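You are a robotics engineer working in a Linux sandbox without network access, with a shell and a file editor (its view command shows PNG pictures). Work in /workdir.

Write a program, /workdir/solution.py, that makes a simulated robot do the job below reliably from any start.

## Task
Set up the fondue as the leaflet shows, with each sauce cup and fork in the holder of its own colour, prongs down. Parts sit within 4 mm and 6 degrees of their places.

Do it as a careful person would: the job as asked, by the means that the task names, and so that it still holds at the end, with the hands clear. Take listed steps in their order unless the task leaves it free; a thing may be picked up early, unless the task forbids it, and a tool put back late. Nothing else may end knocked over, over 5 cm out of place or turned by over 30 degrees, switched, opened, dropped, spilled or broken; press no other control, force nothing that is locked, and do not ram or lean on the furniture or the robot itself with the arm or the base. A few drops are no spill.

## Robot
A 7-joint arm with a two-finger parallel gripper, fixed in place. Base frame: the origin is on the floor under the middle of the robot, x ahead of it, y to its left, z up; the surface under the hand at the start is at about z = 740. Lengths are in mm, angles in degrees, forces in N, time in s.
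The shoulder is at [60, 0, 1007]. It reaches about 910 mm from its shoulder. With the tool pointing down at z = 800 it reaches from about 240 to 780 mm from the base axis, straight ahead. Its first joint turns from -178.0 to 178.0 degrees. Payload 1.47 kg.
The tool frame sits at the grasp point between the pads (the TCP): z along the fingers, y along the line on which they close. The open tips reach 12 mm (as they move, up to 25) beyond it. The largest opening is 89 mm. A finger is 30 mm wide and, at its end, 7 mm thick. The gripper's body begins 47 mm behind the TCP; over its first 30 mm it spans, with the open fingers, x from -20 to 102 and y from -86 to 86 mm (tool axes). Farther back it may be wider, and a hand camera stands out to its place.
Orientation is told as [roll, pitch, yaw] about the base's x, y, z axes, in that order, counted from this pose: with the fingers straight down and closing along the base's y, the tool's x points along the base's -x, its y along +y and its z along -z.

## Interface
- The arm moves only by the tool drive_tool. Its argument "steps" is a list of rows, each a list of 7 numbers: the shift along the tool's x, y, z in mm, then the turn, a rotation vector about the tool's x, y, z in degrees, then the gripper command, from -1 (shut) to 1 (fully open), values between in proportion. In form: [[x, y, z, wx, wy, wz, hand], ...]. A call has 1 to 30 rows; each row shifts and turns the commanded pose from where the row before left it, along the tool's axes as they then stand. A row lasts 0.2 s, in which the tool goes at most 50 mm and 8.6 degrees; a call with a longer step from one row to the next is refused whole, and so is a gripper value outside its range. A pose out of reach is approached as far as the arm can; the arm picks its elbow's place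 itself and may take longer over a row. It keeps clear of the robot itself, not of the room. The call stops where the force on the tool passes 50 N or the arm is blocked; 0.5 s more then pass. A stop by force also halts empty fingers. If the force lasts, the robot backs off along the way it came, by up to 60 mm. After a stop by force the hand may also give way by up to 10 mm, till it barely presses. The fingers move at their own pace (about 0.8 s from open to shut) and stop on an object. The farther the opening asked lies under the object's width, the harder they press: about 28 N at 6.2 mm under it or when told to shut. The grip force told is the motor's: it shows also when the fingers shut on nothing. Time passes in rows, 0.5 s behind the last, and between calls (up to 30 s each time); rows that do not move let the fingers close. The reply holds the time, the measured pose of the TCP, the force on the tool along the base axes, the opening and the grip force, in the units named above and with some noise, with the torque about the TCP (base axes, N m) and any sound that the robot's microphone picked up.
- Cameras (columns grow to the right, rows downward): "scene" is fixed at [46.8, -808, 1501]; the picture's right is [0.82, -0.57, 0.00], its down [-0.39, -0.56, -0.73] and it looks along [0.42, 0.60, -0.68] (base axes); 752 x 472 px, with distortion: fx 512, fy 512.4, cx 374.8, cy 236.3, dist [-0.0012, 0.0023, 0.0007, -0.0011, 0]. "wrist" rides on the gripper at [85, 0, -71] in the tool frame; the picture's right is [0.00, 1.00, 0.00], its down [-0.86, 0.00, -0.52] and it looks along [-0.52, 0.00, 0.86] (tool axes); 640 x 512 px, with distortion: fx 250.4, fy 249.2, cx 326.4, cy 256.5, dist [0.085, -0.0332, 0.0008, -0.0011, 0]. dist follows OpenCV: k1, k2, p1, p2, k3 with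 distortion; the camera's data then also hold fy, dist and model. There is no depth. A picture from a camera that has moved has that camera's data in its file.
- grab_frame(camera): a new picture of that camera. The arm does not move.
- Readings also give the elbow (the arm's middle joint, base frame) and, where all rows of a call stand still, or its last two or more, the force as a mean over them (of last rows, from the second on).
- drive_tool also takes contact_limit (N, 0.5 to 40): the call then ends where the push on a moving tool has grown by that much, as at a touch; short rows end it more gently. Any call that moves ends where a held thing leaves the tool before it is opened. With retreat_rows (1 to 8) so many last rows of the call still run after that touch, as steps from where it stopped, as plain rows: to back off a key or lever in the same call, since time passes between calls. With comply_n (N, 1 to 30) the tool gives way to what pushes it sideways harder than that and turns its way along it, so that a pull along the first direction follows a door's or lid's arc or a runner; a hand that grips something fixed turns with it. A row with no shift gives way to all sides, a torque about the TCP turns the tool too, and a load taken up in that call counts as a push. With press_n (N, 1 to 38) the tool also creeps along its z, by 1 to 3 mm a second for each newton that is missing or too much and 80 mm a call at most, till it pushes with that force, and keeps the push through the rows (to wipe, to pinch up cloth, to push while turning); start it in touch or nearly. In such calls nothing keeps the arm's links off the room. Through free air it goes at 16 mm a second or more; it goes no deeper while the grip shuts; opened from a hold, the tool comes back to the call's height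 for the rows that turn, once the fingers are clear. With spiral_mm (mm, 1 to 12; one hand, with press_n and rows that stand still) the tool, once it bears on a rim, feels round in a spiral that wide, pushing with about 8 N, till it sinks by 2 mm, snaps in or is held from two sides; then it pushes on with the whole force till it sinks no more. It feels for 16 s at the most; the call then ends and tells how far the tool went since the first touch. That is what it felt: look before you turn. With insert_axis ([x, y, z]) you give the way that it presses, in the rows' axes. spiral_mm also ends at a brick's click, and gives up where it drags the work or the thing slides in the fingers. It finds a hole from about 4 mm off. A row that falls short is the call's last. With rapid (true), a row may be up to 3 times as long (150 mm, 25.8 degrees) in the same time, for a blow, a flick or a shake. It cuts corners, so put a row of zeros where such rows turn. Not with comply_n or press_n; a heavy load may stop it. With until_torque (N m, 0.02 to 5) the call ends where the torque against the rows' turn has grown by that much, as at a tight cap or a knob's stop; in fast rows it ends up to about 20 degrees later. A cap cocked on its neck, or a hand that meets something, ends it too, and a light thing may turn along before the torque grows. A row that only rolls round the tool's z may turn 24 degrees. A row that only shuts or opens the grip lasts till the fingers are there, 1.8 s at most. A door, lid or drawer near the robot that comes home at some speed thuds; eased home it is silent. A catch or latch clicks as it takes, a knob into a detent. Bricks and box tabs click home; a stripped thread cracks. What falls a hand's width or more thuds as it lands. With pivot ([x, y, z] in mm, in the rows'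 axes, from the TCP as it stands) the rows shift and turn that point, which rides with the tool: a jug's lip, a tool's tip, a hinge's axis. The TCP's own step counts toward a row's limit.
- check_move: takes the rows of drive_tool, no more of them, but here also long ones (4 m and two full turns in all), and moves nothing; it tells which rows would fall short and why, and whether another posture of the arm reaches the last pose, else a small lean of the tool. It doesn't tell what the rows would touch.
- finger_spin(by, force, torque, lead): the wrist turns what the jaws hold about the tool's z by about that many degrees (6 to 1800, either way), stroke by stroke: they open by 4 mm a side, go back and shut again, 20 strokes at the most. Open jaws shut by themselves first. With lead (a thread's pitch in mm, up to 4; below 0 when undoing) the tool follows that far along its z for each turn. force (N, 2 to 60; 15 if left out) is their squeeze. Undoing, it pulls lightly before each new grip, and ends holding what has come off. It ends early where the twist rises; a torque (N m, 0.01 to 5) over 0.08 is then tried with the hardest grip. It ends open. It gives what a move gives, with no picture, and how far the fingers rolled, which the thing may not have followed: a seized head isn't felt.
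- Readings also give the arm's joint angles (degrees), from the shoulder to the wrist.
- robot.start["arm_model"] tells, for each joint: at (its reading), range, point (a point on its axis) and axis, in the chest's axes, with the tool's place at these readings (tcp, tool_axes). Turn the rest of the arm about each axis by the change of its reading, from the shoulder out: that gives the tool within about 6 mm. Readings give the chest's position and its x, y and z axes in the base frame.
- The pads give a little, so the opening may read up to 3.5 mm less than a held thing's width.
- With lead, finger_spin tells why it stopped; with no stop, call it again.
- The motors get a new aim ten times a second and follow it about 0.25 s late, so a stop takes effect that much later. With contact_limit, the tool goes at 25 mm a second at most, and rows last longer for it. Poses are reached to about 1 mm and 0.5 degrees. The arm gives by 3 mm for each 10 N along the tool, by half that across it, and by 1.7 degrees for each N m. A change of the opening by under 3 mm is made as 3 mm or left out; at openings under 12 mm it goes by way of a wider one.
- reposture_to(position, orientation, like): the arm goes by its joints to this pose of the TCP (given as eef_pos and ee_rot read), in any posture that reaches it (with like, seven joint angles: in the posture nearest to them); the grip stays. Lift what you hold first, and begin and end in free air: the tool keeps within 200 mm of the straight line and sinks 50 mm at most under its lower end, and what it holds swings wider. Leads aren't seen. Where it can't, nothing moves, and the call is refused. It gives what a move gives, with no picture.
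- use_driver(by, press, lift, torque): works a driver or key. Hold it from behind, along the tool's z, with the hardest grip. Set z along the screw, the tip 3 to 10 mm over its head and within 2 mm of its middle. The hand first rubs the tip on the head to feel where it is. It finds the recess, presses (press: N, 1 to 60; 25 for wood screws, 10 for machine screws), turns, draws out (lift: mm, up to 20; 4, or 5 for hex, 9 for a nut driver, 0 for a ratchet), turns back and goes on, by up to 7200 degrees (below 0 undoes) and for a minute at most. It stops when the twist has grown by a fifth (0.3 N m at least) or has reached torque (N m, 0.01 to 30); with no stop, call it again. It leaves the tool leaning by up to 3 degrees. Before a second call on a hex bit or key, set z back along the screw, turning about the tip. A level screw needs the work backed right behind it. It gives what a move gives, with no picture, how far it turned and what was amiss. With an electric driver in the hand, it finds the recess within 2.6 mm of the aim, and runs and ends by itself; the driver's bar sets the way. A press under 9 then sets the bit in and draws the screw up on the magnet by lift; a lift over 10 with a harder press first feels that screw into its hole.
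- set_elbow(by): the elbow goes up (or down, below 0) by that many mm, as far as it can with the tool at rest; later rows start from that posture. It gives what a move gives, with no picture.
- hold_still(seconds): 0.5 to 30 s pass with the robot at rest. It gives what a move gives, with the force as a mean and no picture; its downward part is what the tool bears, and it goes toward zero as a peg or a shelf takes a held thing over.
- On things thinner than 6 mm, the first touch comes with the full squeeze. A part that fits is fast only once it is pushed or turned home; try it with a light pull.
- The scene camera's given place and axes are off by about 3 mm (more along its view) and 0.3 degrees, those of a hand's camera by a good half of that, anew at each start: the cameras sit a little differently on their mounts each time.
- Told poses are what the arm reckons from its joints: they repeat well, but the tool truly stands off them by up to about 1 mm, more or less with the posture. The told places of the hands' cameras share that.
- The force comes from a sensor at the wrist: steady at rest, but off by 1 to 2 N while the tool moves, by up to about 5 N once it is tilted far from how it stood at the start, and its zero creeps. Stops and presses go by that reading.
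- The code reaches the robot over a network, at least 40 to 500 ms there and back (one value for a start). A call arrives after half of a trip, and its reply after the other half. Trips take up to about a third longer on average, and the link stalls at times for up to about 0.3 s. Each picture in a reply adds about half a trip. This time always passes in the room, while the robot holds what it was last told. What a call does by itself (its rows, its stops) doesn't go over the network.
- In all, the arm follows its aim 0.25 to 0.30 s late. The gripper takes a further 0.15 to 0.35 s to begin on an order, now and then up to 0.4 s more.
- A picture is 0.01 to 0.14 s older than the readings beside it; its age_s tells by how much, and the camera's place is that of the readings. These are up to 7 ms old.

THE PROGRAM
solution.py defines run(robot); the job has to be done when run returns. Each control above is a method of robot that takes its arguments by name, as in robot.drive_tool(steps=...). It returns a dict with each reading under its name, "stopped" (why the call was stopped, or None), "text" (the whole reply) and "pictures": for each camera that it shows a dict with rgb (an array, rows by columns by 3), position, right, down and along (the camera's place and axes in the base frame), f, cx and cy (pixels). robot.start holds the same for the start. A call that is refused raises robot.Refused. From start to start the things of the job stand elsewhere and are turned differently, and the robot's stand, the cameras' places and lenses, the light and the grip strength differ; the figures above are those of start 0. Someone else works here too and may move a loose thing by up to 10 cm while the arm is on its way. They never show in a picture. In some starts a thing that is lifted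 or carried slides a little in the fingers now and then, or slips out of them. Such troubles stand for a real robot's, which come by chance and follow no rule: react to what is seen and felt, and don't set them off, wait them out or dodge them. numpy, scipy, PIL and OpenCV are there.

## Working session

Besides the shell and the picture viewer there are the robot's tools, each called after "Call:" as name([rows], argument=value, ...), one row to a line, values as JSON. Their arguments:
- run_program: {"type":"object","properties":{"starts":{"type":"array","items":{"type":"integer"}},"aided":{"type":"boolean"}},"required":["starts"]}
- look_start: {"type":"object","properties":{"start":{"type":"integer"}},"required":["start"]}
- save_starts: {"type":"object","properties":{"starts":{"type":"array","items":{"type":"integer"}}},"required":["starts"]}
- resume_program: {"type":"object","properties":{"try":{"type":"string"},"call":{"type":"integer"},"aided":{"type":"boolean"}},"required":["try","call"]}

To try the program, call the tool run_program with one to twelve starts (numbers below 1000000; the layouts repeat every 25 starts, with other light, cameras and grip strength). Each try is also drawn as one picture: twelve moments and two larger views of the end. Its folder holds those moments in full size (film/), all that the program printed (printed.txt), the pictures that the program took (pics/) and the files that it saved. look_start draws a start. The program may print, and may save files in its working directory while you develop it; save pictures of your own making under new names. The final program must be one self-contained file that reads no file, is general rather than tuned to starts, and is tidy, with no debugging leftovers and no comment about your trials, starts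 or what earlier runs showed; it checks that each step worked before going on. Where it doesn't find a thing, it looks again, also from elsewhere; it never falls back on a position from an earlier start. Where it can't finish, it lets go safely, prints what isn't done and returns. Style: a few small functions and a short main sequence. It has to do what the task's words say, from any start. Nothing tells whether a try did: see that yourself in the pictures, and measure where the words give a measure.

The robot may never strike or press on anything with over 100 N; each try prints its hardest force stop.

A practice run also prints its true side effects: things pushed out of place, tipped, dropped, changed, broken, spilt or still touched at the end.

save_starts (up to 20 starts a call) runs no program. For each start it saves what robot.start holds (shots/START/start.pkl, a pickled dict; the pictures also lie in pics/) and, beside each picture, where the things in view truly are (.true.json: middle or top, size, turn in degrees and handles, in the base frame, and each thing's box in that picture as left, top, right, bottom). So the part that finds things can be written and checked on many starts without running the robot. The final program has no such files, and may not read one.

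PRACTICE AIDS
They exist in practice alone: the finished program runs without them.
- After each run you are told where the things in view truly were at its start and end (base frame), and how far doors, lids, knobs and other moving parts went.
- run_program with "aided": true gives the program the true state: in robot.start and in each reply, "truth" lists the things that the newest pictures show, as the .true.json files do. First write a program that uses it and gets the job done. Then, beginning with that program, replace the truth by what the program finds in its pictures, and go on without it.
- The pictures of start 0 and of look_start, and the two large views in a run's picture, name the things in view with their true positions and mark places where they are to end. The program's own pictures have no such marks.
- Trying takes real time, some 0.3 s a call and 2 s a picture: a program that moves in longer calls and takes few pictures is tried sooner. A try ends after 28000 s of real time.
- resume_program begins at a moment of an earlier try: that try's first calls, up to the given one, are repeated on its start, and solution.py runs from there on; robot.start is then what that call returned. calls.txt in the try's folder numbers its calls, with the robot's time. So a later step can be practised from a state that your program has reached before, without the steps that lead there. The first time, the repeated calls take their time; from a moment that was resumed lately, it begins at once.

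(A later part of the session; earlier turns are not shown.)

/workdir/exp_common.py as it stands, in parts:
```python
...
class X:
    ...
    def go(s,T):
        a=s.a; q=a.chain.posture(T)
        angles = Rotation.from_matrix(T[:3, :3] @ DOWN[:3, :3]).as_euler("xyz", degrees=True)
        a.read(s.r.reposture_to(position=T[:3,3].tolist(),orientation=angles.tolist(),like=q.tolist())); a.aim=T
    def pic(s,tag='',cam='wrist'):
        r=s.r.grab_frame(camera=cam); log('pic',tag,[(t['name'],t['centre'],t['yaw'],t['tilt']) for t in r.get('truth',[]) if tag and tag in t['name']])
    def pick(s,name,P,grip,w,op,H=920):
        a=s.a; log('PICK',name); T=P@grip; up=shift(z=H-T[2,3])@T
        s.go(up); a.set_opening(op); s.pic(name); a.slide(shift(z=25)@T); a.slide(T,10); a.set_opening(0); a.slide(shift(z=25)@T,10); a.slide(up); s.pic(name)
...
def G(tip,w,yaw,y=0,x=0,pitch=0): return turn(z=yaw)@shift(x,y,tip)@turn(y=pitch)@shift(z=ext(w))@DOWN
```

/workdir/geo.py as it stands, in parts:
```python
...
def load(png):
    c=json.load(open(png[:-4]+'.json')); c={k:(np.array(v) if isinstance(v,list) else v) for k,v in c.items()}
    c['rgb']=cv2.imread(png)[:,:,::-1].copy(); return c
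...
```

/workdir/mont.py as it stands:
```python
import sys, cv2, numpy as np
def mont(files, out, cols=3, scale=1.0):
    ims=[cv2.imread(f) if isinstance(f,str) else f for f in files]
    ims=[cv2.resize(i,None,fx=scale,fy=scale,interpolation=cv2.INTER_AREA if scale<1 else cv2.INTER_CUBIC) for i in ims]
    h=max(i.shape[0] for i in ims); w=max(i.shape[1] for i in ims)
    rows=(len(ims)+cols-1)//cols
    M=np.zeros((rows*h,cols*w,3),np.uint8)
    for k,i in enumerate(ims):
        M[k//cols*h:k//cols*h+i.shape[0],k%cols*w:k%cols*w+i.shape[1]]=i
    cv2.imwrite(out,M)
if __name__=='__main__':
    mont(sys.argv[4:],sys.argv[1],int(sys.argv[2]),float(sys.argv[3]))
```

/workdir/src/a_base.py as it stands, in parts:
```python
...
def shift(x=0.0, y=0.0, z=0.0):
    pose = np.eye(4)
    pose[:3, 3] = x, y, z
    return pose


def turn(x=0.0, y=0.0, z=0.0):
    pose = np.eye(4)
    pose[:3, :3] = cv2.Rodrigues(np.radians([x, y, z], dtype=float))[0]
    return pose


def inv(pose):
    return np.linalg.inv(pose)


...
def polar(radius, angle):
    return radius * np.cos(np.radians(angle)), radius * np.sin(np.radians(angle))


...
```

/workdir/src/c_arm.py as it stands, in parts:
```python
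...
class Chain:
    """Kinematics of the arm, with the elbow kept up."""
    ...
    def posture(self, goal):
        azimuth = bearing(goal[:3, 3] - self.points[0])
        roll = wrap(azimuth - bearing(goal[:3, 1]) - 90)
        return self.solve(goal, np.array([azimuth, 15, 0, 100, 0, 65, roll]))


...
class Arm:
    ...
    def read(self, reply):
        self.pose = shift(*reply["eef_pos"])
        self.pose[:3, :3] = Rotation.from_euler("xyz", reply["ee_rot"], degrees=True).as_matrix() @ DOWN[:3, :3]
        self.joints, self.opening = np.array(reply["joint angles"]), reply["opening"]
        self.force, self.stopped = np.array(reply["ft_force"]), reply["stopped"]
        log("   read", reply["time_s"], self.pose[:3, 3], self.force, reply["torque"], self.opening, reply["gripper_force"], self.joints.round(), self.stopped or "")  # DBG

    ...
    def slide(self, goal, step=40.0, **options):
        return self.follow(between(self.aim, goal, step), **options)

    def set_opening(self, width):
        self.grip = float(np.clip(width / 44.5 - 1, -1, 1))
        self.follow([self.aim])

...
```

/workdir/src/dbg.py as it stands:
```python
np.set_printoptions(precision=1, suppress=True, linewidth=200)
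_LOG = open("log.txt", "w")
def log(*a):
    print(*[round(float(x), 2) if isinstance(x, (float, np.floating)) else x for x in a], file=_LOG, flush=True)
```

View /workdir/v/a.png

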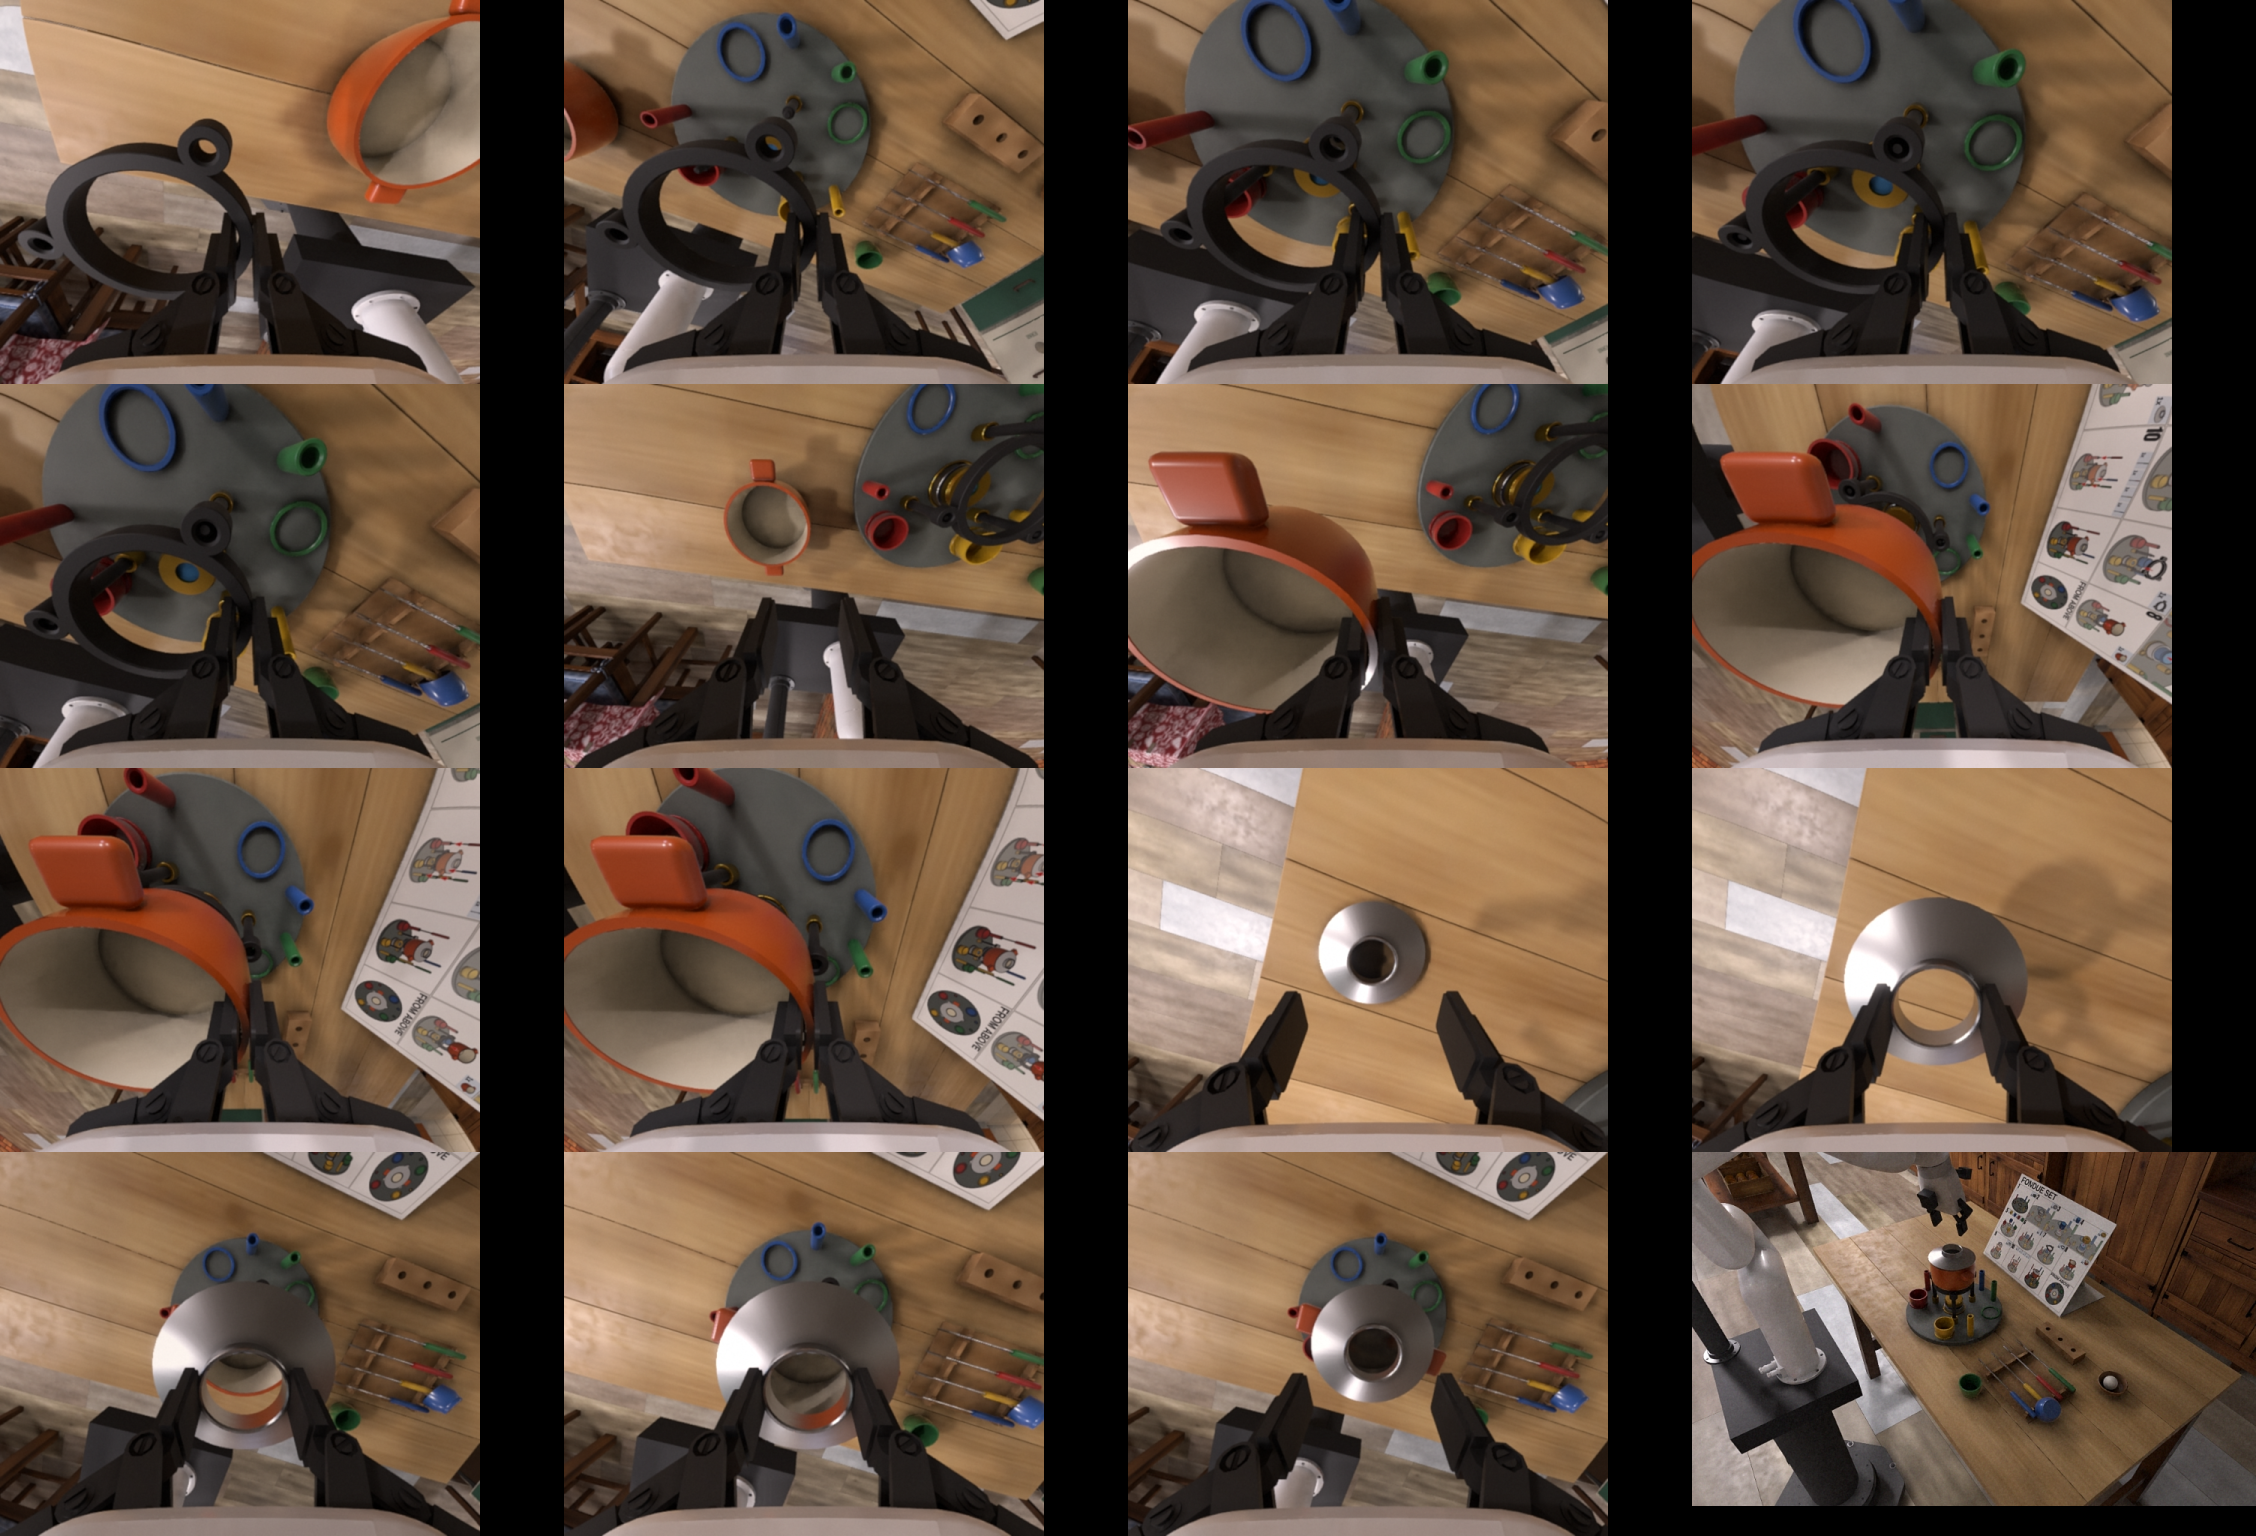

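View /workdir/runs/011_start0/film.png

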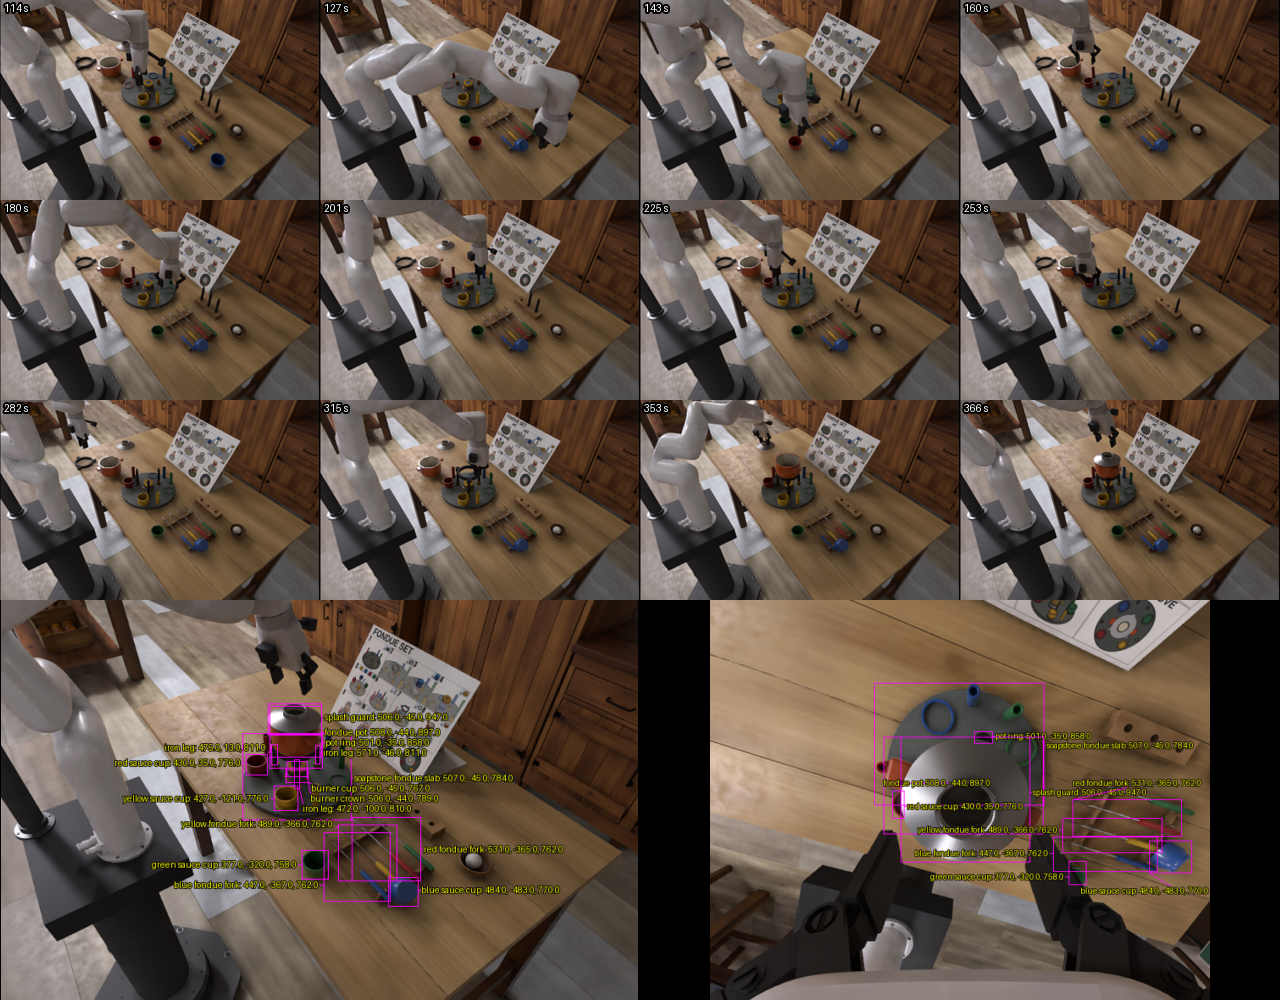

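```bash
cd /workdir && ls runs/011_start0/film runs/011_start0/pics | head -30; cat runs/011_start0/printed.txt | head; sed -n '70,125p' runs/011_start0/calls.txt | tr '\n' ';'; echo;  sed -n '70,125p' runs/010_start0/calls.txt | tr '\n' ';'
```

```text
runs/011_start0/film:
00_114s.png
01_127s.png
02_143s.png
03_160s.png
04_180s.png
05_201s.png
06_225s.png
07_253s.png
08_282s.png
09_315s.png
10_353s.png
11_366s.png

runs/011_start0/pics:
198_wrist.json
198_wrist.png
201_wrist.json
201_wrist.png
208_wrist.json
208_wrist.png
210_wrist.json
210_wrist.png
212_wrist.json
212_wrist.png
214_wrist.json
214_wrist.png
218_wrist.json
218_wrist.png
221_wrist.json
70 100.0 s drive_tool;71 100.2 s grab_frame;72 111.0 s drive_tool;73 111.2 s grab_frame;74 112.6 s drive_tool;75 114.2 s drive_tool;76 114.4 s grab_frame;77 117.4 s reposture_to;78 119.0 s drive_tool;79 119.1 s grab_frame;80 120.5 s drive_tool;81 121.9 s drive_tool;82 124.0 s drive_tool;83 125.4 s drive_tool;84 127.2 s drive_tool;85 127.4 s grab_frame;86 130.4 s reposture_to;87 130.6 s grab_frame;88 132.0 s drive_tool;89 132.2 s grab_frame;90 134.2 s drive_tool;91 134.4 s grab_frame;92 136.5 s drive_tool;93 138.0 s drive_tool;94 138.2 s grab_frame;95 141.3 s reposture_to;96 142.6 s drive_tool;97 142.8 s grab_frame;98 144.1 s drive_tool;99 145.4 s drive_tool;100 147.5 s drive_tool;101 148.8 s drive_tool;102 150.1 s drive_tool;103 150.3 s grab_frame;104 152.5 s reposture_to;105 152.7 s grab_frame;106 154.2 s drive_tool;107 154.3 s grab_frame;108 156.5 s drive_tool;109 156.7 s grab_frame;110 158.2 s drive_tool;111 159.7 s drive_tool;112 159.9 s grab_frame;113 161.8 s reposture_to;114 163.1 s drive_tool;115 163.3 s grab_frame;116 164.5 s drive_tool;117 165.9 s drive_tool;118 167.6 s drive_tool;119 169.0 s drive_tool;120 170.1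 s drive_tool;121 170.3 s grab_frame;122 172.8 s reposture_to;123 173.1 s grab_frame;124 175.3 s drive_tool;125 175.5 s grab_frame;
70 100.0 s drive_tool;71 100.2 s grab_frame;72 111.0 s drive_tool;73 111.2 s grab_frame;74 112.6 s drive_tool;75 114.2 s drive_tool;76 114.4 s grab_frame;77 117.4 s reposture_to;78 119.0 s drive_tool;79 119.1 s grab_frame;80 120.5 s drive_tool;81 121.9 s drive_tool;82 124.0 s drive_tool;83 125.4 s drive_tool;84 126.7 s drive_tool;85 126.9 s grab_frame;86 130.1 s reposture_to;87 130.3 s grab_frame;88 131.7 s drive_tool;89 131.9 s grab_frame;90 134.2 s drive_tool;91 134.4 s grab_frame;92 135.9 s drive_tool;93 137.4 s drive_tool;94 137.6 s grab_frame;95 140.7 s reposture_to;96 142.0 s drive_tool;97 142.2 s grab_frame;98 143.5 s drive_tool;99 144.8 s drive_tool;100 146.5 s drive_tool;101 147.9 s drive_tool;102 149.0 s drive_tool;103 149.2 s grab_frame;104 152.0 s reposture_to;105 152.2 s grab_frame;106 153.8 s drive_tool;107 154.0 s grab_frame;108 156.8 s drive_tool;109 157.0 s grab_frame;110 158.8 s drive_tool;111 160.4 s drive_tool;112 160.6 s grab_frame;113 163.2 s reposture_to;114 165.4 s drive_tool;115 165.6 s grab_frame;116 166.8 s drive_tool;117 168.2 s drive_tool;118 170.2 s drive_tool;119 171.6 s drive_tool;120 172.7 s drive_tool;121 172.9 s grab_frame;122 174.6 s reposture_to;123 174.9 s grab_frame;124 176.3 s drive_tool;125 176.5 s grab_frame;
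```

```bash
cd /workdir
cat > body.py <<'EOF'
def run(robot):
    x=X(robot); a=x.a
    S=shift(506.3,-44.2,758)@turn(z=-1)
    def at(r,ang,z=0): return S@shift(*polar(r,ang),z)
    F=shift(447,-367,762)@turn(z=91.3-180)@shift(x=-110)@turn(y=90)
    g=G(150,12,0,x=3,pitch=-45)
    x.pick('blue fond',F,g,12,30,H=900)
    a.slide(shift(z=120)@a.aim)
    P=at(126,15)@turn(z=-80)
    x.go(shift(z=130)@P@g); x.pic('blue fond'); x.pic('',cam='scene')
    a.slide(shift(z=78)@P@g); x.pic('blue fond')
    for dx,dy in ((0,0),(1.5,0),(-1.5,0),(3,0),(-3,0),(0,2),(0,-2),(0,4),(0,-4)):
        T=P@shift(dx,dy)@g
        a.slide(shift(z=78)@T,10); a.slide(shift(z=50)@T,3,contact_limit=2.5)
        log('TRY',dx,dy,(inv(P)@a.pose@inv(g))[:3,3]); x.pic('blue fond')
    T=P@g
    a.slide(shift(z=78)@T,10); a.slide(shift(z=-4)@T,4,contact_limit=3);log('END',(inv(P)@a.pose@inv(g))[:3,3]); x.pic('blue fond')
    a.set_opening(30); a.slide(a.aim@shift(z=-50)); a.slide(shift(z=60)@a.aim); x.pic('blue fond');x.pic('',cam='scene')
EOF
cat src/a_base.py src/dbg.py src/c_arm.py exp_common.py body.py > solution.py
```

```text
(no output)
```

Call:
run_program(starts=[0], aided=true)

```text
start 0: the program crashed; ended at 0 s after 0 calls; force stops 0; side effects: none; picture: runs/012_start0/film.png
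truly, at the start (base frame, mm): soapstone fondue slab middle [506.0, -44.0, 784.0], turned -91.0 degrees; burner cup middle [651.0, 153.0, 749.0], turned 85.0 degrees; fuel tin middle [689.0, 240.0, 756.0], turned -118.0 degrees; burner crown middle [604.0, 240.0, 748.0], turned 52.0 degrees; iron leg middle [671.0, -278.0, 798.0], turned -91.0 degrees; iron leg middle [671.0, -328.0, 798.0], turned -91.0 degrees; iron leg middle [670.0, -378.0, 798.0], turned -91.0 degrees; pot ring middle [315.0, 415.0, 748.0], turned 12.0 degrees; fondue pot middle [414.0, 222.0, 777.0], turned 9.0 degrees; splash guard middle [633.0, 452.0, 756.0], turned -34.0 degrees; green sauce cup middle [366.0, -238.0, 758.0], turned -87.0 degrees; red sauce cup middle [336.0, -362.0, 758.0], turned 55.0 degrees; blue sauce cup middle [487.0, -566.0, 758.0], turned 166.0 degrees; yellow sauce cup middle [382.0, -539.0, 758.0], turned 25.0 degrees; blue fondue fork middle [447.0, -367.0, 762.0], turned 1.0 degrees; yellow fondue fork middle [489.0, -366.0, 762.0], turned 1.0 degrees
truly, at the end (base frame, mm): soapstone fondue slab middle [506.0, -44.0, 784.0], turned -91.0 degrees; burner cup middle [651.0, 153.0, 749.0], turned 85.0 degrees; fuel tin middle [689.0, 240.0, 756.0], turned -118.0 degrees; burner crown middle [604.0, 240.0, 748.0], turned 52.0 degrees; iron leg middle [671.0, -278.0, 798.0], turned -91.0 degrees; iron leg middle [671.0, -328.0, 798.0], turned -91.0 degrees; iron leg middle [670.0, -378.0, 798.0], turned -91.0 degrees; pot ring middle [315.0, 415.0, 748.0], turned 12.0 degrees; fondue pot middle [414.0, 222.0, 777.0], turned 9.0 degrees; splash guard middle [633.0, 452.0, 756.0], turned -34.0 degrees; green sauce cup middle [366.0, -238.0, 758.0], turned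 -87.0 degrees; red sauce cup middle [336.0, -362.0, 758.0], turned 55.0 degrees; blue sauce cup middle [487.0, -566.0, 758.0], turned 166.0 degrees; yellow sauce cup middle [382.0, -539.0, 758.0], turned 25.0 degrees; blue fondue fork middle [447.0, -367.0, 762.0], turned 1.0 degrees; yellow fondue fork middle [489.0, -366.0, 762.0], turned 1.0 degrees
Traceback (most recent call last):
  File "solution.py", line 209, in run
    x.pick('blue fond',F,g,12,30,H=900)
    ~~~~~~^^^^^^^^^^^^^^^^^^^^^^^^^^^^^
  File "solution.py", line 194, in pick
    s.go(up); a.set_opening(op); s.pic(name); a.slide(shift(z=25)@T); a.slide(T,10); a.set_opening(0); a.slide(shift(z=25)@T,10); a.slide(up); s.pic(name)
    ~~~~^^^^
  File "solution.py", line 189, in go
    a.read(s.r.reposture_to(position=T[:3,3].tolist(),orientation=angles.tolist(),like=q.tolist())); a.aim=T
                                                                                       ^^^^^^^^
AttributeError: 'NoneType' object has no attribute 'tolist'
```

```bash
cd /workdir && cat src/a_base.py src/c_arm.py exp_common.py > /tmp/k.py && cat >> /tmp/k.py <<'EOF'
import pickle, json
np.set_printoptions(precision=0,suppress=True,linewidth=200)
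st=pickle.load(open('shots/0/start.pkl','rb')); c=Chain(st); print(c.limits.T); print(c.points); print(c.tool)
for n in range(25):
    T=json.load(open(f'shots/{n}/pics/000_scene.true.json'))['things']
    f=[t for t in T if 'fork' in t['name']]
    if not f: print(n,'nofork'); continue
    f=f[0]; k=['blue','yellow','red','green'].index(f['name'].split()[0]); s=''
    for i in range(4):
        F=shift(*f['centre'])@turn(z=f['yaw'])@shift(x=42*(i-k))@turn(z=-90)@shift(x=-110)@turn(y=90)
        s+=' |'
        for al in (15,25,35,45,55):
            g=G(150,12,0,x=3,pitch=al-90)
            s+=' '+''.join('Y' if c.posture(shift(z=h)@F@g) is not None else '-' for h in (0,60,120))
    print(n,f['centre'],f['yaw'],s)
EOF
python3 /tmp/k.py
```

```text
[[-175. -116. -175.   -3. -175.  -95. -175.]
 [ 175.  118.  175.  181.  175.  178.  175.]]
[[  60.    0. 1007.]
 [  60.    0. 1007.]
 [  -2. -215. 1196.]
 [  40. -202. 1225.]
 [ 332.  -26. 1313.]
 [ 332.  -26. 1313.]
 [ 391.   21. 1216.]]
[[  -1.   -0.   -0.  391.]
 [  -0.    1.   -0.   20.]
 [   0.   -0.   -1. 1066.]
 [   0.    0.    0.    1.]]
0 [447.0, -367.0, 762.0] 1.0  | YYY YYY YYY --- --- | YYY YYY YY- --- --- | YYY YYY --- --- --- | YYY --- --- --- ---
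1 [439.0, -314.0, 762.0] 3.0  | YYY YYY YYY YYY YY- | YYY YYY YYY YYY --- | YYY YYY YYY --- --- | YYY YYY --- --- ---
2 [436.0, -294.0, 762.0] -2.0  | YYY YYY YYY YYY YYY | YYY YYY YYY YYY YYY | YYY YYY YYY YYY --- | YYY YYY YYY --- ---
3 [421.0, -284.0, 762.0] -6.0  | YYY YYY YYY YYY YYY | YYY YYY YYY YYY YYY | YYY YYY YYY YYY YYY | YYY YYY YYY YYY ---
4 [557.0, 133.0, 762.0] 34.0  | YYY YYY YYY YYY YYY | YYY YYY YYY YYY YYY | YYY YYY YYY YYY --- | YYY YYY YY- --- ---
5 [425.0, -415.0, 762.0] 2.0  | YYY YYY --- --- --- | YYY YYY --- --- --- | YYY --- --- --- --- | Y-- --- --- --- ---
6 [429.0, -430.0, 762.0] 14.0  | YYY YY- --- --- --- | YYY --- --- --- --- | YYY --- --- --- --- | --- --- --- --- ---
7 [435.0, -465.0, 762.0] 0.0  | YYY --- --- --- --- | YY- --- --- --- --- | --- --- --- --- --- | --- --- --- --- ---
8 [426.0, -371.0, 762.0] -10.0  | YYY YYY YYY YYY --- | YYY YYY YYY YY- --- | YYY YYY YY- --- --- | YYY YY- --- --- ---
9 [419.0, -304.0, 762.0] -5.0  | YYY YYY YYY YYY YYY | YYY YYY YYY YYY YYY | YYY YYY YYY YYY --- | YYY YYY YYY --- ---
10 [438.0, -449.0, 762.0] 3.0  | YYY Y-- --- --- --- | YYY --- --- --- --- | --- --- --- --- --- | --- --- --- --- ---
11 [639.0, 45.0, 762.0] 43.0  | YYY YYY --- --- --- | YYY Y-- --- --- --- | YY- --- --- --- --- | --- --- --- --- ---
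12 [439.0, -381.0, 762.0] 7.0  | YYY YYY YY- --- --- | YYY YYY --- --- --- | YYY YY- --- --- --- | YYY --- --- --- ---
13 [444.0, -379.0, 762.0] -10.0  | YYY YYY YYY YYY --- | YYY YYY YYY --- --- | YYY YYY --- --- --- | YYY --- --- --- ---
14 [456.0, -343.0, 762.0] -1.0  | YYY YYY YYY YYY --- | YYY YYY YYY --- --- | YYY YYY --- --- --- | YYY --- --- --- ---
15 [435.0, -415.0, 762.0] 0.0  | YYY YYY --- --- --- | YYY YY- --- --- --- | YYY --- --- --- --- | --- --- --- --- ---
16 [423.0, -349.0, 762.0] -1.0  | YYY YYY YYY YYY --- | YYY YYY YYY YY- --- | YYY YYY YY- --- --- | YYY YYY --- --- ---
17 [542.0, 127.0, 762.0] 48.0  | YYY YYY YYY YYY YYY | YYY YYY YYY YYY -Y- | YYY YYY YYY Y-- --- | YYY YYY Y-- --- ---
18 [444.0, -430.0, 762.0] 6.0  | YYY YY- --- --- --- | YYY --- --- --- --- | YY- --- --- --- --- | --- --- --- --- ---
19 [434.0, -418.0, 762.0] -7.0  | YYY YYY YY- --- --- | YYY YYY --- --- --- | YYY --- --- --- --- | --- --- --- --- ---
20 [447.0, -230.0, 762.0] -6.0  | YYY YYY YYY YYY YYY | YYY YYY YYY YYY YYY | YYY YYY YYY YYY YYY | YYY YYY YYY YYY YYY
21 [426.0, -471.0, 762.0] -1.0  | YYY --- --- --- --- | YY- --- --- --- --- | --- --- --- --- --- | --- --- --- --- ---
22 [590.0, 68.0, 762.0] 45.0  | YYY YYY YYY YYY --- | YYY YYY YYY --- --- | YYY YYY --- --- --- | YYY --- --- --- ---
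23 [457.0, -376.0, 762.0] 0.0  | YYY YYY YYY --- --- | YYY YYY --- --- --- | YYY Y-- --- --- --- | YY- --- --- --- ---
24 [441.0, -363.0, 762.0] 2.0  | YYY YYY YYY --- --- | YYY YYY YY- --- --- | YYY YYY --- --- --- | YYY --- --- --- ---
```

```bash
cd /workdir && cat src/a_base.py src/c_arm.py exp_common.py > /tmp/k.py && cat >> /tmp/k.py <<'EOF'
import pickle, json
np.set_printoptions(precision=0,suppress=True,linewidth=200)
st=pickle.load(open('shots/0/start.pkl','rb')); c=Chain(st)
SL=[]
for n in range(25):
    T=json.load(open(f'shots/{n}/pics/000_scene.true.json'))['things']
    t=T[0]; SL.append((np.hypot(t['centre'][0]-60,t['centre'][1]),n,t))
SL.sort(key=lambda a:a[0]); print([(round(a),n) for a,n,t in SL])
for d,n,t in (SL[0],SL[-1]):
    S=shift(*t['centre'][:2],758)@turn(z=t['yaw']+90); print('layout',n,t['centre'],t['yaw'])
    for ang in (15,100):
        print(' tube',ang,'lean direction 0..345 step 15')
        for side in (-1,1):
          for al in (0,15,30,45):
            s=''
            for lean_dir in range(0,360,15):
                g=G(160,12,lean_dir+(180 if side<0 else 0),pitch=side*(90-al)); P=S@shift(*polar(126,ang))
                s+='Y' if all(c.posture(shift(z=h)@P@g) is not None for h in (0,90)) else '-'
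            print('  ','under' if side<0 else 'top  ',al,s)
EOF
python3 /tmp/k.py
```

```text
[(388, 23), (406, 24), (420, 1), (420, 3), (420, 9), (420, 10), (420, 2), (423, 13), (427, 8), (428, 14), (429, 18), (434, 16), (436, 15), (438, 20), (444, 21), (446, 7), (447, 19), (448, 0), (450, 6), (453, 12), (465, 17), (473, 5), (490, 4), (496, 11), (511, 22)]
layout 23 [439.0, -84.0, 784.0] -89.0
 tube 15 lean direction 0..345 step 15
   under 0 ----YYYYYYY--YYYYYYY----
   under 15 ----YYYYYYYY-YYYYYYY----
   under 30 ---YYYYYYYYY-YYYYYYYY---
   under 45 ---YYYYYYYYYYYYYYYYYY---
   top   0 ----YYYYY------YYYYY----
   top   15 ----YYYYYYYYYYYYYYYY----
   top   30 ---YYYYYYYYYYYYYYYYYY---
   top   45 ---YYYYYYYYYYYYYYYYYY---
 tube 100 lean direction 0..345 step 15
   under 0 YYYYYYYYYYY----YYYYYYYYY
   under 15 YYYYYYYYYYY----YYYYYYYYY
   under 30 YYYYYYYYYYY----YYYYYYYYY
   under 45 YYYYYYYYYYY---YYYYYYYYYY
   top   0 ---YYYYYY--------YYYYYY-
   top   15 ---YYYYYYYY----YYYYYYYY-
   top   30 ---YYYYYYYY----YYYYYYY--
   top   45 ---YYYYYYYY---YYYYYYYY--
layout 22 [418.0, 365.0, 784.0] -44.0
 tube 15 lean direction 0..345 step 15
   under 0 ------YYYYYY-YYYYYY-----
   under 15 ------YYYYYY-YYYYYY-----
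   under 30 ------YYYYYY-YYYYYY-----
   under 45 ------YYYYYY-YYYYYY-----
   top   0 ------YYYYY-Y-YYYYY-----
   top   15 ------YYYYYYY-YYYYY-----
   top   30 ------YYYYYYYYYYYYY-----
   top   45 ------YYYYYYYYYYYYY-----
 tube 100 lean direction 0..345 step 15
   under 0 -----YYYYYYY---YYYYYY---
   under 15 -----YYYYYYY---YYYYYYY--
   under 30 -----YYYYYYYY-YYYYYYYY--
   under 45 ----YYYYYYYYY-YYYYYYYYY-
   top   0 -----YYYYYY-----YYYYY---
   top   15 -----YYYYYYY-Y-YYYYYYY--
   top   30 -----YYYYYYYYYYYYYYYYY--
   top   45 ----YYYYYYYYYYYYYYYYYYY-
```

```bash
cd /workdir && python3 - <<'EOF'
s=open('body.py').read()
s=s.replace("F=shift(447,-367,762)@turn(z=91.3-180)@shift(x=-110)@turn(y=90)","F=shift(447,-367,762)@turn(z=91.3)@shift(x=110)@turn(y=-90)")
s=s.replace("g=G(150,12,0,x=3,pitch=-45)","g=G(155,12,0,x=-9,pitch=75)").replace("turn(z=-80)","turn(z=100)")
open('body.py','w').write(s)
EOF
cat src/a_base.py src/dbg.py src/c_arm.py exp_common.py body.py > solution.py
```

```text
(no output)
```

Call:
run_program(starts=[0], aided=true)

```text
start 0: the program ran to its end; ended at 67 s after 50 calls; force stops 0; side effects: none; picture: runs/013_start0/film.png
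truly, at the start (base frame, mm): soapstone fondue slab middle [506.0, -44.0, 784.0], turned -91.0 degrees; burner cup middle [651.0, 153.0, 749.0], turned 85.0 degrees; fuel tin middle [689.0, 240.0, 756.0], turned -118.0 degrees; burner crown middle [604.0, 240.0, 748.0], turned 52.0 degrees; iron leg middle [671.0, -278.0, 798.0], turned -91.0 degrees; iron leg middle [671.0, -328.0, 798.0], turned -91.0 degrees; iron leg middle [670.0, -378.0, 798.0], turned -91.0 degrees; pot ring middle [315.0, 415.0, 748.0], turned 12.0 degrees; fondue pot middle [414.0, 222.0, 777.0], turned 9.0 degrees; splash guard middle [633.0, 452.0, 756.0], turned -34.0 degrees; green sauce cup middle [366.0, -238.0, 758.0], turned -87.0 degrees; red sauce cup middle [336.0, -362.0, 758.0], turned 55.0 degrees; blue sauce cup middle [487.0, -566.0, 758.0], turned 166.0 degrees; yellow sauce cup middle [382.0, -539.0, 758.0], turned 25.0 degrees; blue fondue fork middle [447.0, -367.0, 762.0], turned 1.0 degrees; yellow fondue fork middle [489.0, -366.0, 762.0], turned 1.0 degrees
truly, at the end (base frame, mm): soapstone fondue slab middle [506.0, -44.0, 784.0], turned -91.0 degrees; burner cup middle [651.0, 153.0, 749.0], turned 85.0 degrees; fuel tin middle [689.0, 240.0, 756.0], turned -118.0 degrees; burner crown middle [604.0, 240.0, 748.0], turned 52.0 degrees; iron leg middle [671.0, -278.0, 798.0], turned -91.0 degrees; iron leg middle [671.0, -328.0, 798.0], turned -91.0 degrees; iron leg middle [670.0, -378.0, 798.0], turned -91.0 degrees; pot ring middle [315.0, 415.0, 748.0], turned 12.0 degrees; fondue pot middle [414.0, 222.0, 777.0], turned 9.0 degrees; splash guard middle [633.0, 452.0, 756.0], turned -34.0 degrees; green sauce cup middle [366.0, -238.0, 758.0], turned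 -87.0 degrees; red sauce cup middle [336.0, -362.0, 758.0], turned 55.0 degrees; blue sauce cup middle [487.0, -566.0, 758.0], turned 166.0 degrees; yellow sauce cup middle [382.0, -539.0, 758.0], turned 25.0 degrees; blue fondue fork middle [629.0, -15.0, 868.0], turned -68.0 degrees; yellow fondue fork middle [489.0, -366.0, 762.0], turned 1.0 degrees
```

```bash
cd /workdir && d=$(ls -d runs/* | tail -1); cat $d/log.txt | sed 's/stopped in row/STOP/' | cut -c1-170; python3 mont.py v/a.png 3 1 $(ls $d/pics/*.png | sed -n '3,8p') $(ls $d/pics/*.png | tail -3)
```

```text
   read 0.0 [ 391.    20.4 1065.7] [0. 0. 0.] [0.0, 0.0, 0.0] 88.8 0.1 [  74.  -50.  -45.  125.  -33.   94. -142.] 
PICK blue fond
   read 4.3 [ 448.6 -418.5  899.8] [-0.3 -0.3  0. ] [0.03, -0.04, -0.02] 88.8 0.1 [-50.  33.  -2.  82.  10.  78.  34.] 
   read 6.5 [ 448.5 -418.2  899.8] [-0.1  0.2  0.2] [-0.05, -0.01, -0.01] 29.6 0.0 [-50.  33.  -2.  82.  10.  78.  34.] 
pic blue fond [('blue fondue fork', [447.0, -367.0, 762.0], 1.0, 90)]
   read 8.1 [ 448.3 -419.   801.8] [ 0.1 -0.3  0.3] [0.01, 0.03, 0.0] 29.6 0.2 [-49.  39.  -2.  87.  12.  66.  32.] 
   read 9.4 [ 448.7 -419.1  777.1] [0.  0.  0.1] [-0.02, 0.01, 0.0] 29.6 0.1 [-49.  42.  -2.  88.  12.  63.  31.] 
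   read 11.0 [ 448.6 -419.   777.1] [-0.2 -0.3 -0.1] [0.03, -0.02, -0.01] 11.5 28.7 [-49.  42.  -2.  88.  12.  63.  31.] 
   read 12.3 [ 448.  -418.5  802.3] [-0.2 -0.2 -0.2] [0.02, -0.02, -0.02] 11.5 27.4 [-49.  39.  -2.  88.  12.  66.  32.] 
   read 13.7 [ 448.  -418.   899.2] [ 0.6  0.  -0.1] [-0.02, 0.1, 0.01] 11.5 28.1 [-48.  33.  -3.  82.  11.  78.  34.] 
pic blue fond [('blue fondue fork', [447.0, -367.0, 885.0], 1.0, 90)]
   read 16.1 [ 448.7 -418.3 1018.7] [ 0.2  0.  -0.1] [-0.02, 0.02, -0.01] 11.5 28.1 [-49.  32.  -4.  64.  11.  97.  36.] 
   read 19.4 [ 626.5    1.8 1047.7] [-0.2 -0.2 -0.6] [-0.05, -0.03, 0.01] 11.5 27.8 [ 25.  26.  -0.  92. -69.  96. 122.] 
pic blue fond [('blue fondue fork', [629.0, -13.0, 996.0], -71.0, 0)]
pic  []
   read 21.9 [626.6   1.4 998.1] [-0.1 -0.2 -0.4] [-0.02, -0.02, 0.0] 11.5 28.5 [ 25.  30.  -0.  94. -69.  94. 127.] 
pic blue fond [('blue fondue fork', [629.0, -14.0, 945.0], -71.0, 0)]
   read 23.2 [626.6   1.5 997.8] [-0.1 -0.2 -0.2] [0.01, -0.01, 0.01] 11.5 27.6 [ 25.  30.  -0.  94. -69.  94. 127.] 
   read 25.9 [626.4   1.1 969.4] [-0.1 -0.4 -0.3] [-0.02, -0.01, 0.01] 11.5 27.9 [ 25.  32.  -1.  95. -69.  92. 130.] 
TRY 0 0 [-0.3  0.1 50. ]
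pic blue fond [('blue fondue fork', [629.0, -14.0, 916.0], -71.0, 0)]
   read 27.5 [625.5   3.5 998.4] [ 0.5 -0.1 -0.4] [-0.02, 0.01, -0.09] 11.5 27.8 [ 25.  30.  -1.  94. -68.  94. 127.] 
   read 30.3 [626.4   2.9 969.5] [ 0.  -1.1 -0.1] [-0.12, -0.02, 0.01] 11.5 28.1 [ 25.  32.  -1.  95. -68.  93. 130.] 
TRY 1.5 0 [ 0.9 -0.  50.1]
pic blue fond [('blue fondue fork', [629.0, -13.0, 917.0], -70.0, 1)]
   read 32.1 [626.7   0.  997.9] [ 0.  -0.1 -0.2] [-0.01, -0.01, 0.0] 11.5 27.7 [ 25.  30.  -1.  94. -69.  94. 127.] 
   read 34.8 [626.5   0.5 970.3] [ 0.   0.  -0.1] [0.03, -0.01, -0.01] 11.5 28.1 [ 25.  32.  -1.  95. -68.  92. 130.] 
TRY -1.5 0 [-0.7  0.1 50.9]
pic blue fond [('blue fondue fork', [629.0, -15.0, 917.0], -69.0, 1)]
   read 36.5 [625.3   4.8 998. ] [ 0.2 -0.3 -0.4] [-0.01, -0.01, -0.03] 11.5 28.1 [ 26.  30.  -1.  94. -68.  94. 127.] 
   read 38.2 [625.5   5.2 990.8] [0.2 0.1 0.8] [-0.01, -0.03, -0.02] 11.5 28.0 [ 26.  31.  -1.  94. -68.  94. 128.] STOP 5: the force on the tool changed by as much as wa
TRY 3 0 [ 3.8  0.2 71.4]
pic blue fond [('blue fondue fork', [628.0, -10.0, 938.0], -69.0, 1)]
   read 39.4 [626.9  -2.3 996.9] [-0.1 -0.3 -0.2] [0.02, -0.01, 0.01] 11.5 28.5 [ 25.  30.  -2.  95. -68.  93. 127.] 
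   read 40.9 [627.2  -2.3 990.9] [ 0.2 -0.2  0.4] [-0.04, -0.03, -0.01] 11.5 27.6 [ 25.  30.  -2.  95. -68.  93. 128.] STOP 4: the force on the tool changed by as much as
TRY -3 0 [-3.8 -0.3 71.5]
pic blue fond [('blue fondue fork', [630.0, -18.0, 938.0], -69.0, 1)]
   read 42.2 [623.7   1.  997.3] [-0.1 -0.1 -0.3] [-0.01, -0.01, 0.01] 11.5 27.7 [ 26.  29.  -1.  95. -68.  93. 127.] 
   read 45.1 [623.9   0.8 969.6] [ 0.4 -0.1  0.1] [-0.01, -0.04, -0.02] 11.5 28.5 [ 26.  32.  -2.  96. -68.  92. 130.] 
TRY 0 2 [ 0.6  1.7 50.1]
pic blue fond [('blue fondue fork', [627.0, -14.0, 917.0], -69.0, 0)]
   read 46.7 [627.7   1.9 998.1] [ 0.1 -0.5 -0.3] [0.0, 0.01, -0.01] 11.5 27.8 [ 26.  30.  -2.  94. -68.  93. 127.] 
   read 49.5 [627.4   1.6 969.5] [ 0.4 -0.5 -0.4] [-0.03, 0.0, -0.06] 11.5 27.5 [ 26.  32.  -2.  95. -68.  92. 130.] 
TRY 0 -2 [ 0.8 -1.6 50. ]
pic blue fond [('blue fondue fork', [630.0, -13.0, 917.0], -69.0, 0)]
   read 51.1 [621.3   1.2 997.7] [ 0.2 -0.3 -0.5] [-0.04, -0.02, -0.02] 11.5 28.0 [ 26.  29.  -2.  96. -68.  93. 127.] 
   read 52.7 [621.5   1.1 991. ] [ 0.3 -0.3  0.7] [0.03, 0.0, -0.04] 11.5 27.3 [ 26.  30.  -2.  96. -68.  93. 128.] STOP 5: the force on the tool changed by as much as wa
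TRY 0 4 [ 1.5  4.1 71.5]
pic blue fond [('blue fondue fork', [625.0, -14.0, 938.0], -69.0, 1)]
   read 54.2 [630.3   2.2 997.4] [ 0.1 -0.3 -0.2] [-0.01, -0.02, -0.01] 11.5 27.8 [ 26.  31.  -2.  93. -68.  93. 126.] 
   read 55.8 [630.3   2.4 990.8] [ 0.2 -0.3  0.6] [0.05, 0.0, -0.02] 11.5 27.7 [ 26.  31.  -2.  94. -68.  93. 127.] STOP 5: the force on the tool changed by as much as wa
TRY 0 -4 [ 0.3 -3.7 71.4]
pic blue fond [('blue fondue fork', [633.0, -13.0, 938.0], -69.0, 1)]
   read 57.0 [626.    0.4 997. ] [ 0.3 -0.3 -0.3] [-0.01, 0.0, -0.05] 11.5 28.3 [ 26.  30.  -2.  95. -68.  93. 127.] 
   read 62.0 [626.5   0.9 920.9] [ 0.2 -0.4  0.5] [0.01, -0.03, -0.01] 11.5 28.4 [ 26.  37.  -3.  95. -68.  90. 134.] STOP 21: the force on the tool changed by as much as
END [-0.6  0.2  1.5]
pic blue fond [('blue fondue fork', [629.0, -15.0, 868.0], -68.0, 1)]
   read 63.7 [626.5   0.9 920.9] [ 0.3 -0.2  0.4] [0.04, 0.01, -0.04] 30.4 0.0 [ 26.  37.  -3.  95. -68.  90. 134.] 
   read 64.9 [618.8  48.6 933.6] [ 0.1 -0.2 -0.3] [-0.05, -0.02, -0.02] 30.4 0.0 [ 30.  38.  -1.  91. -65.  95. 133.] 
   read 66.0 [618.2  48.2 993.6] [ 0.  -0.1 -0.1] [0.0, -0.02, 0.0] 30.4 0.1 [ 31.  33.  -2.  90. -65.  98. 127.] 
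pic blue fond [('blue fondue fork', [629.0, -15.0, 868.0], -68.0, 0)]
pic  []
```

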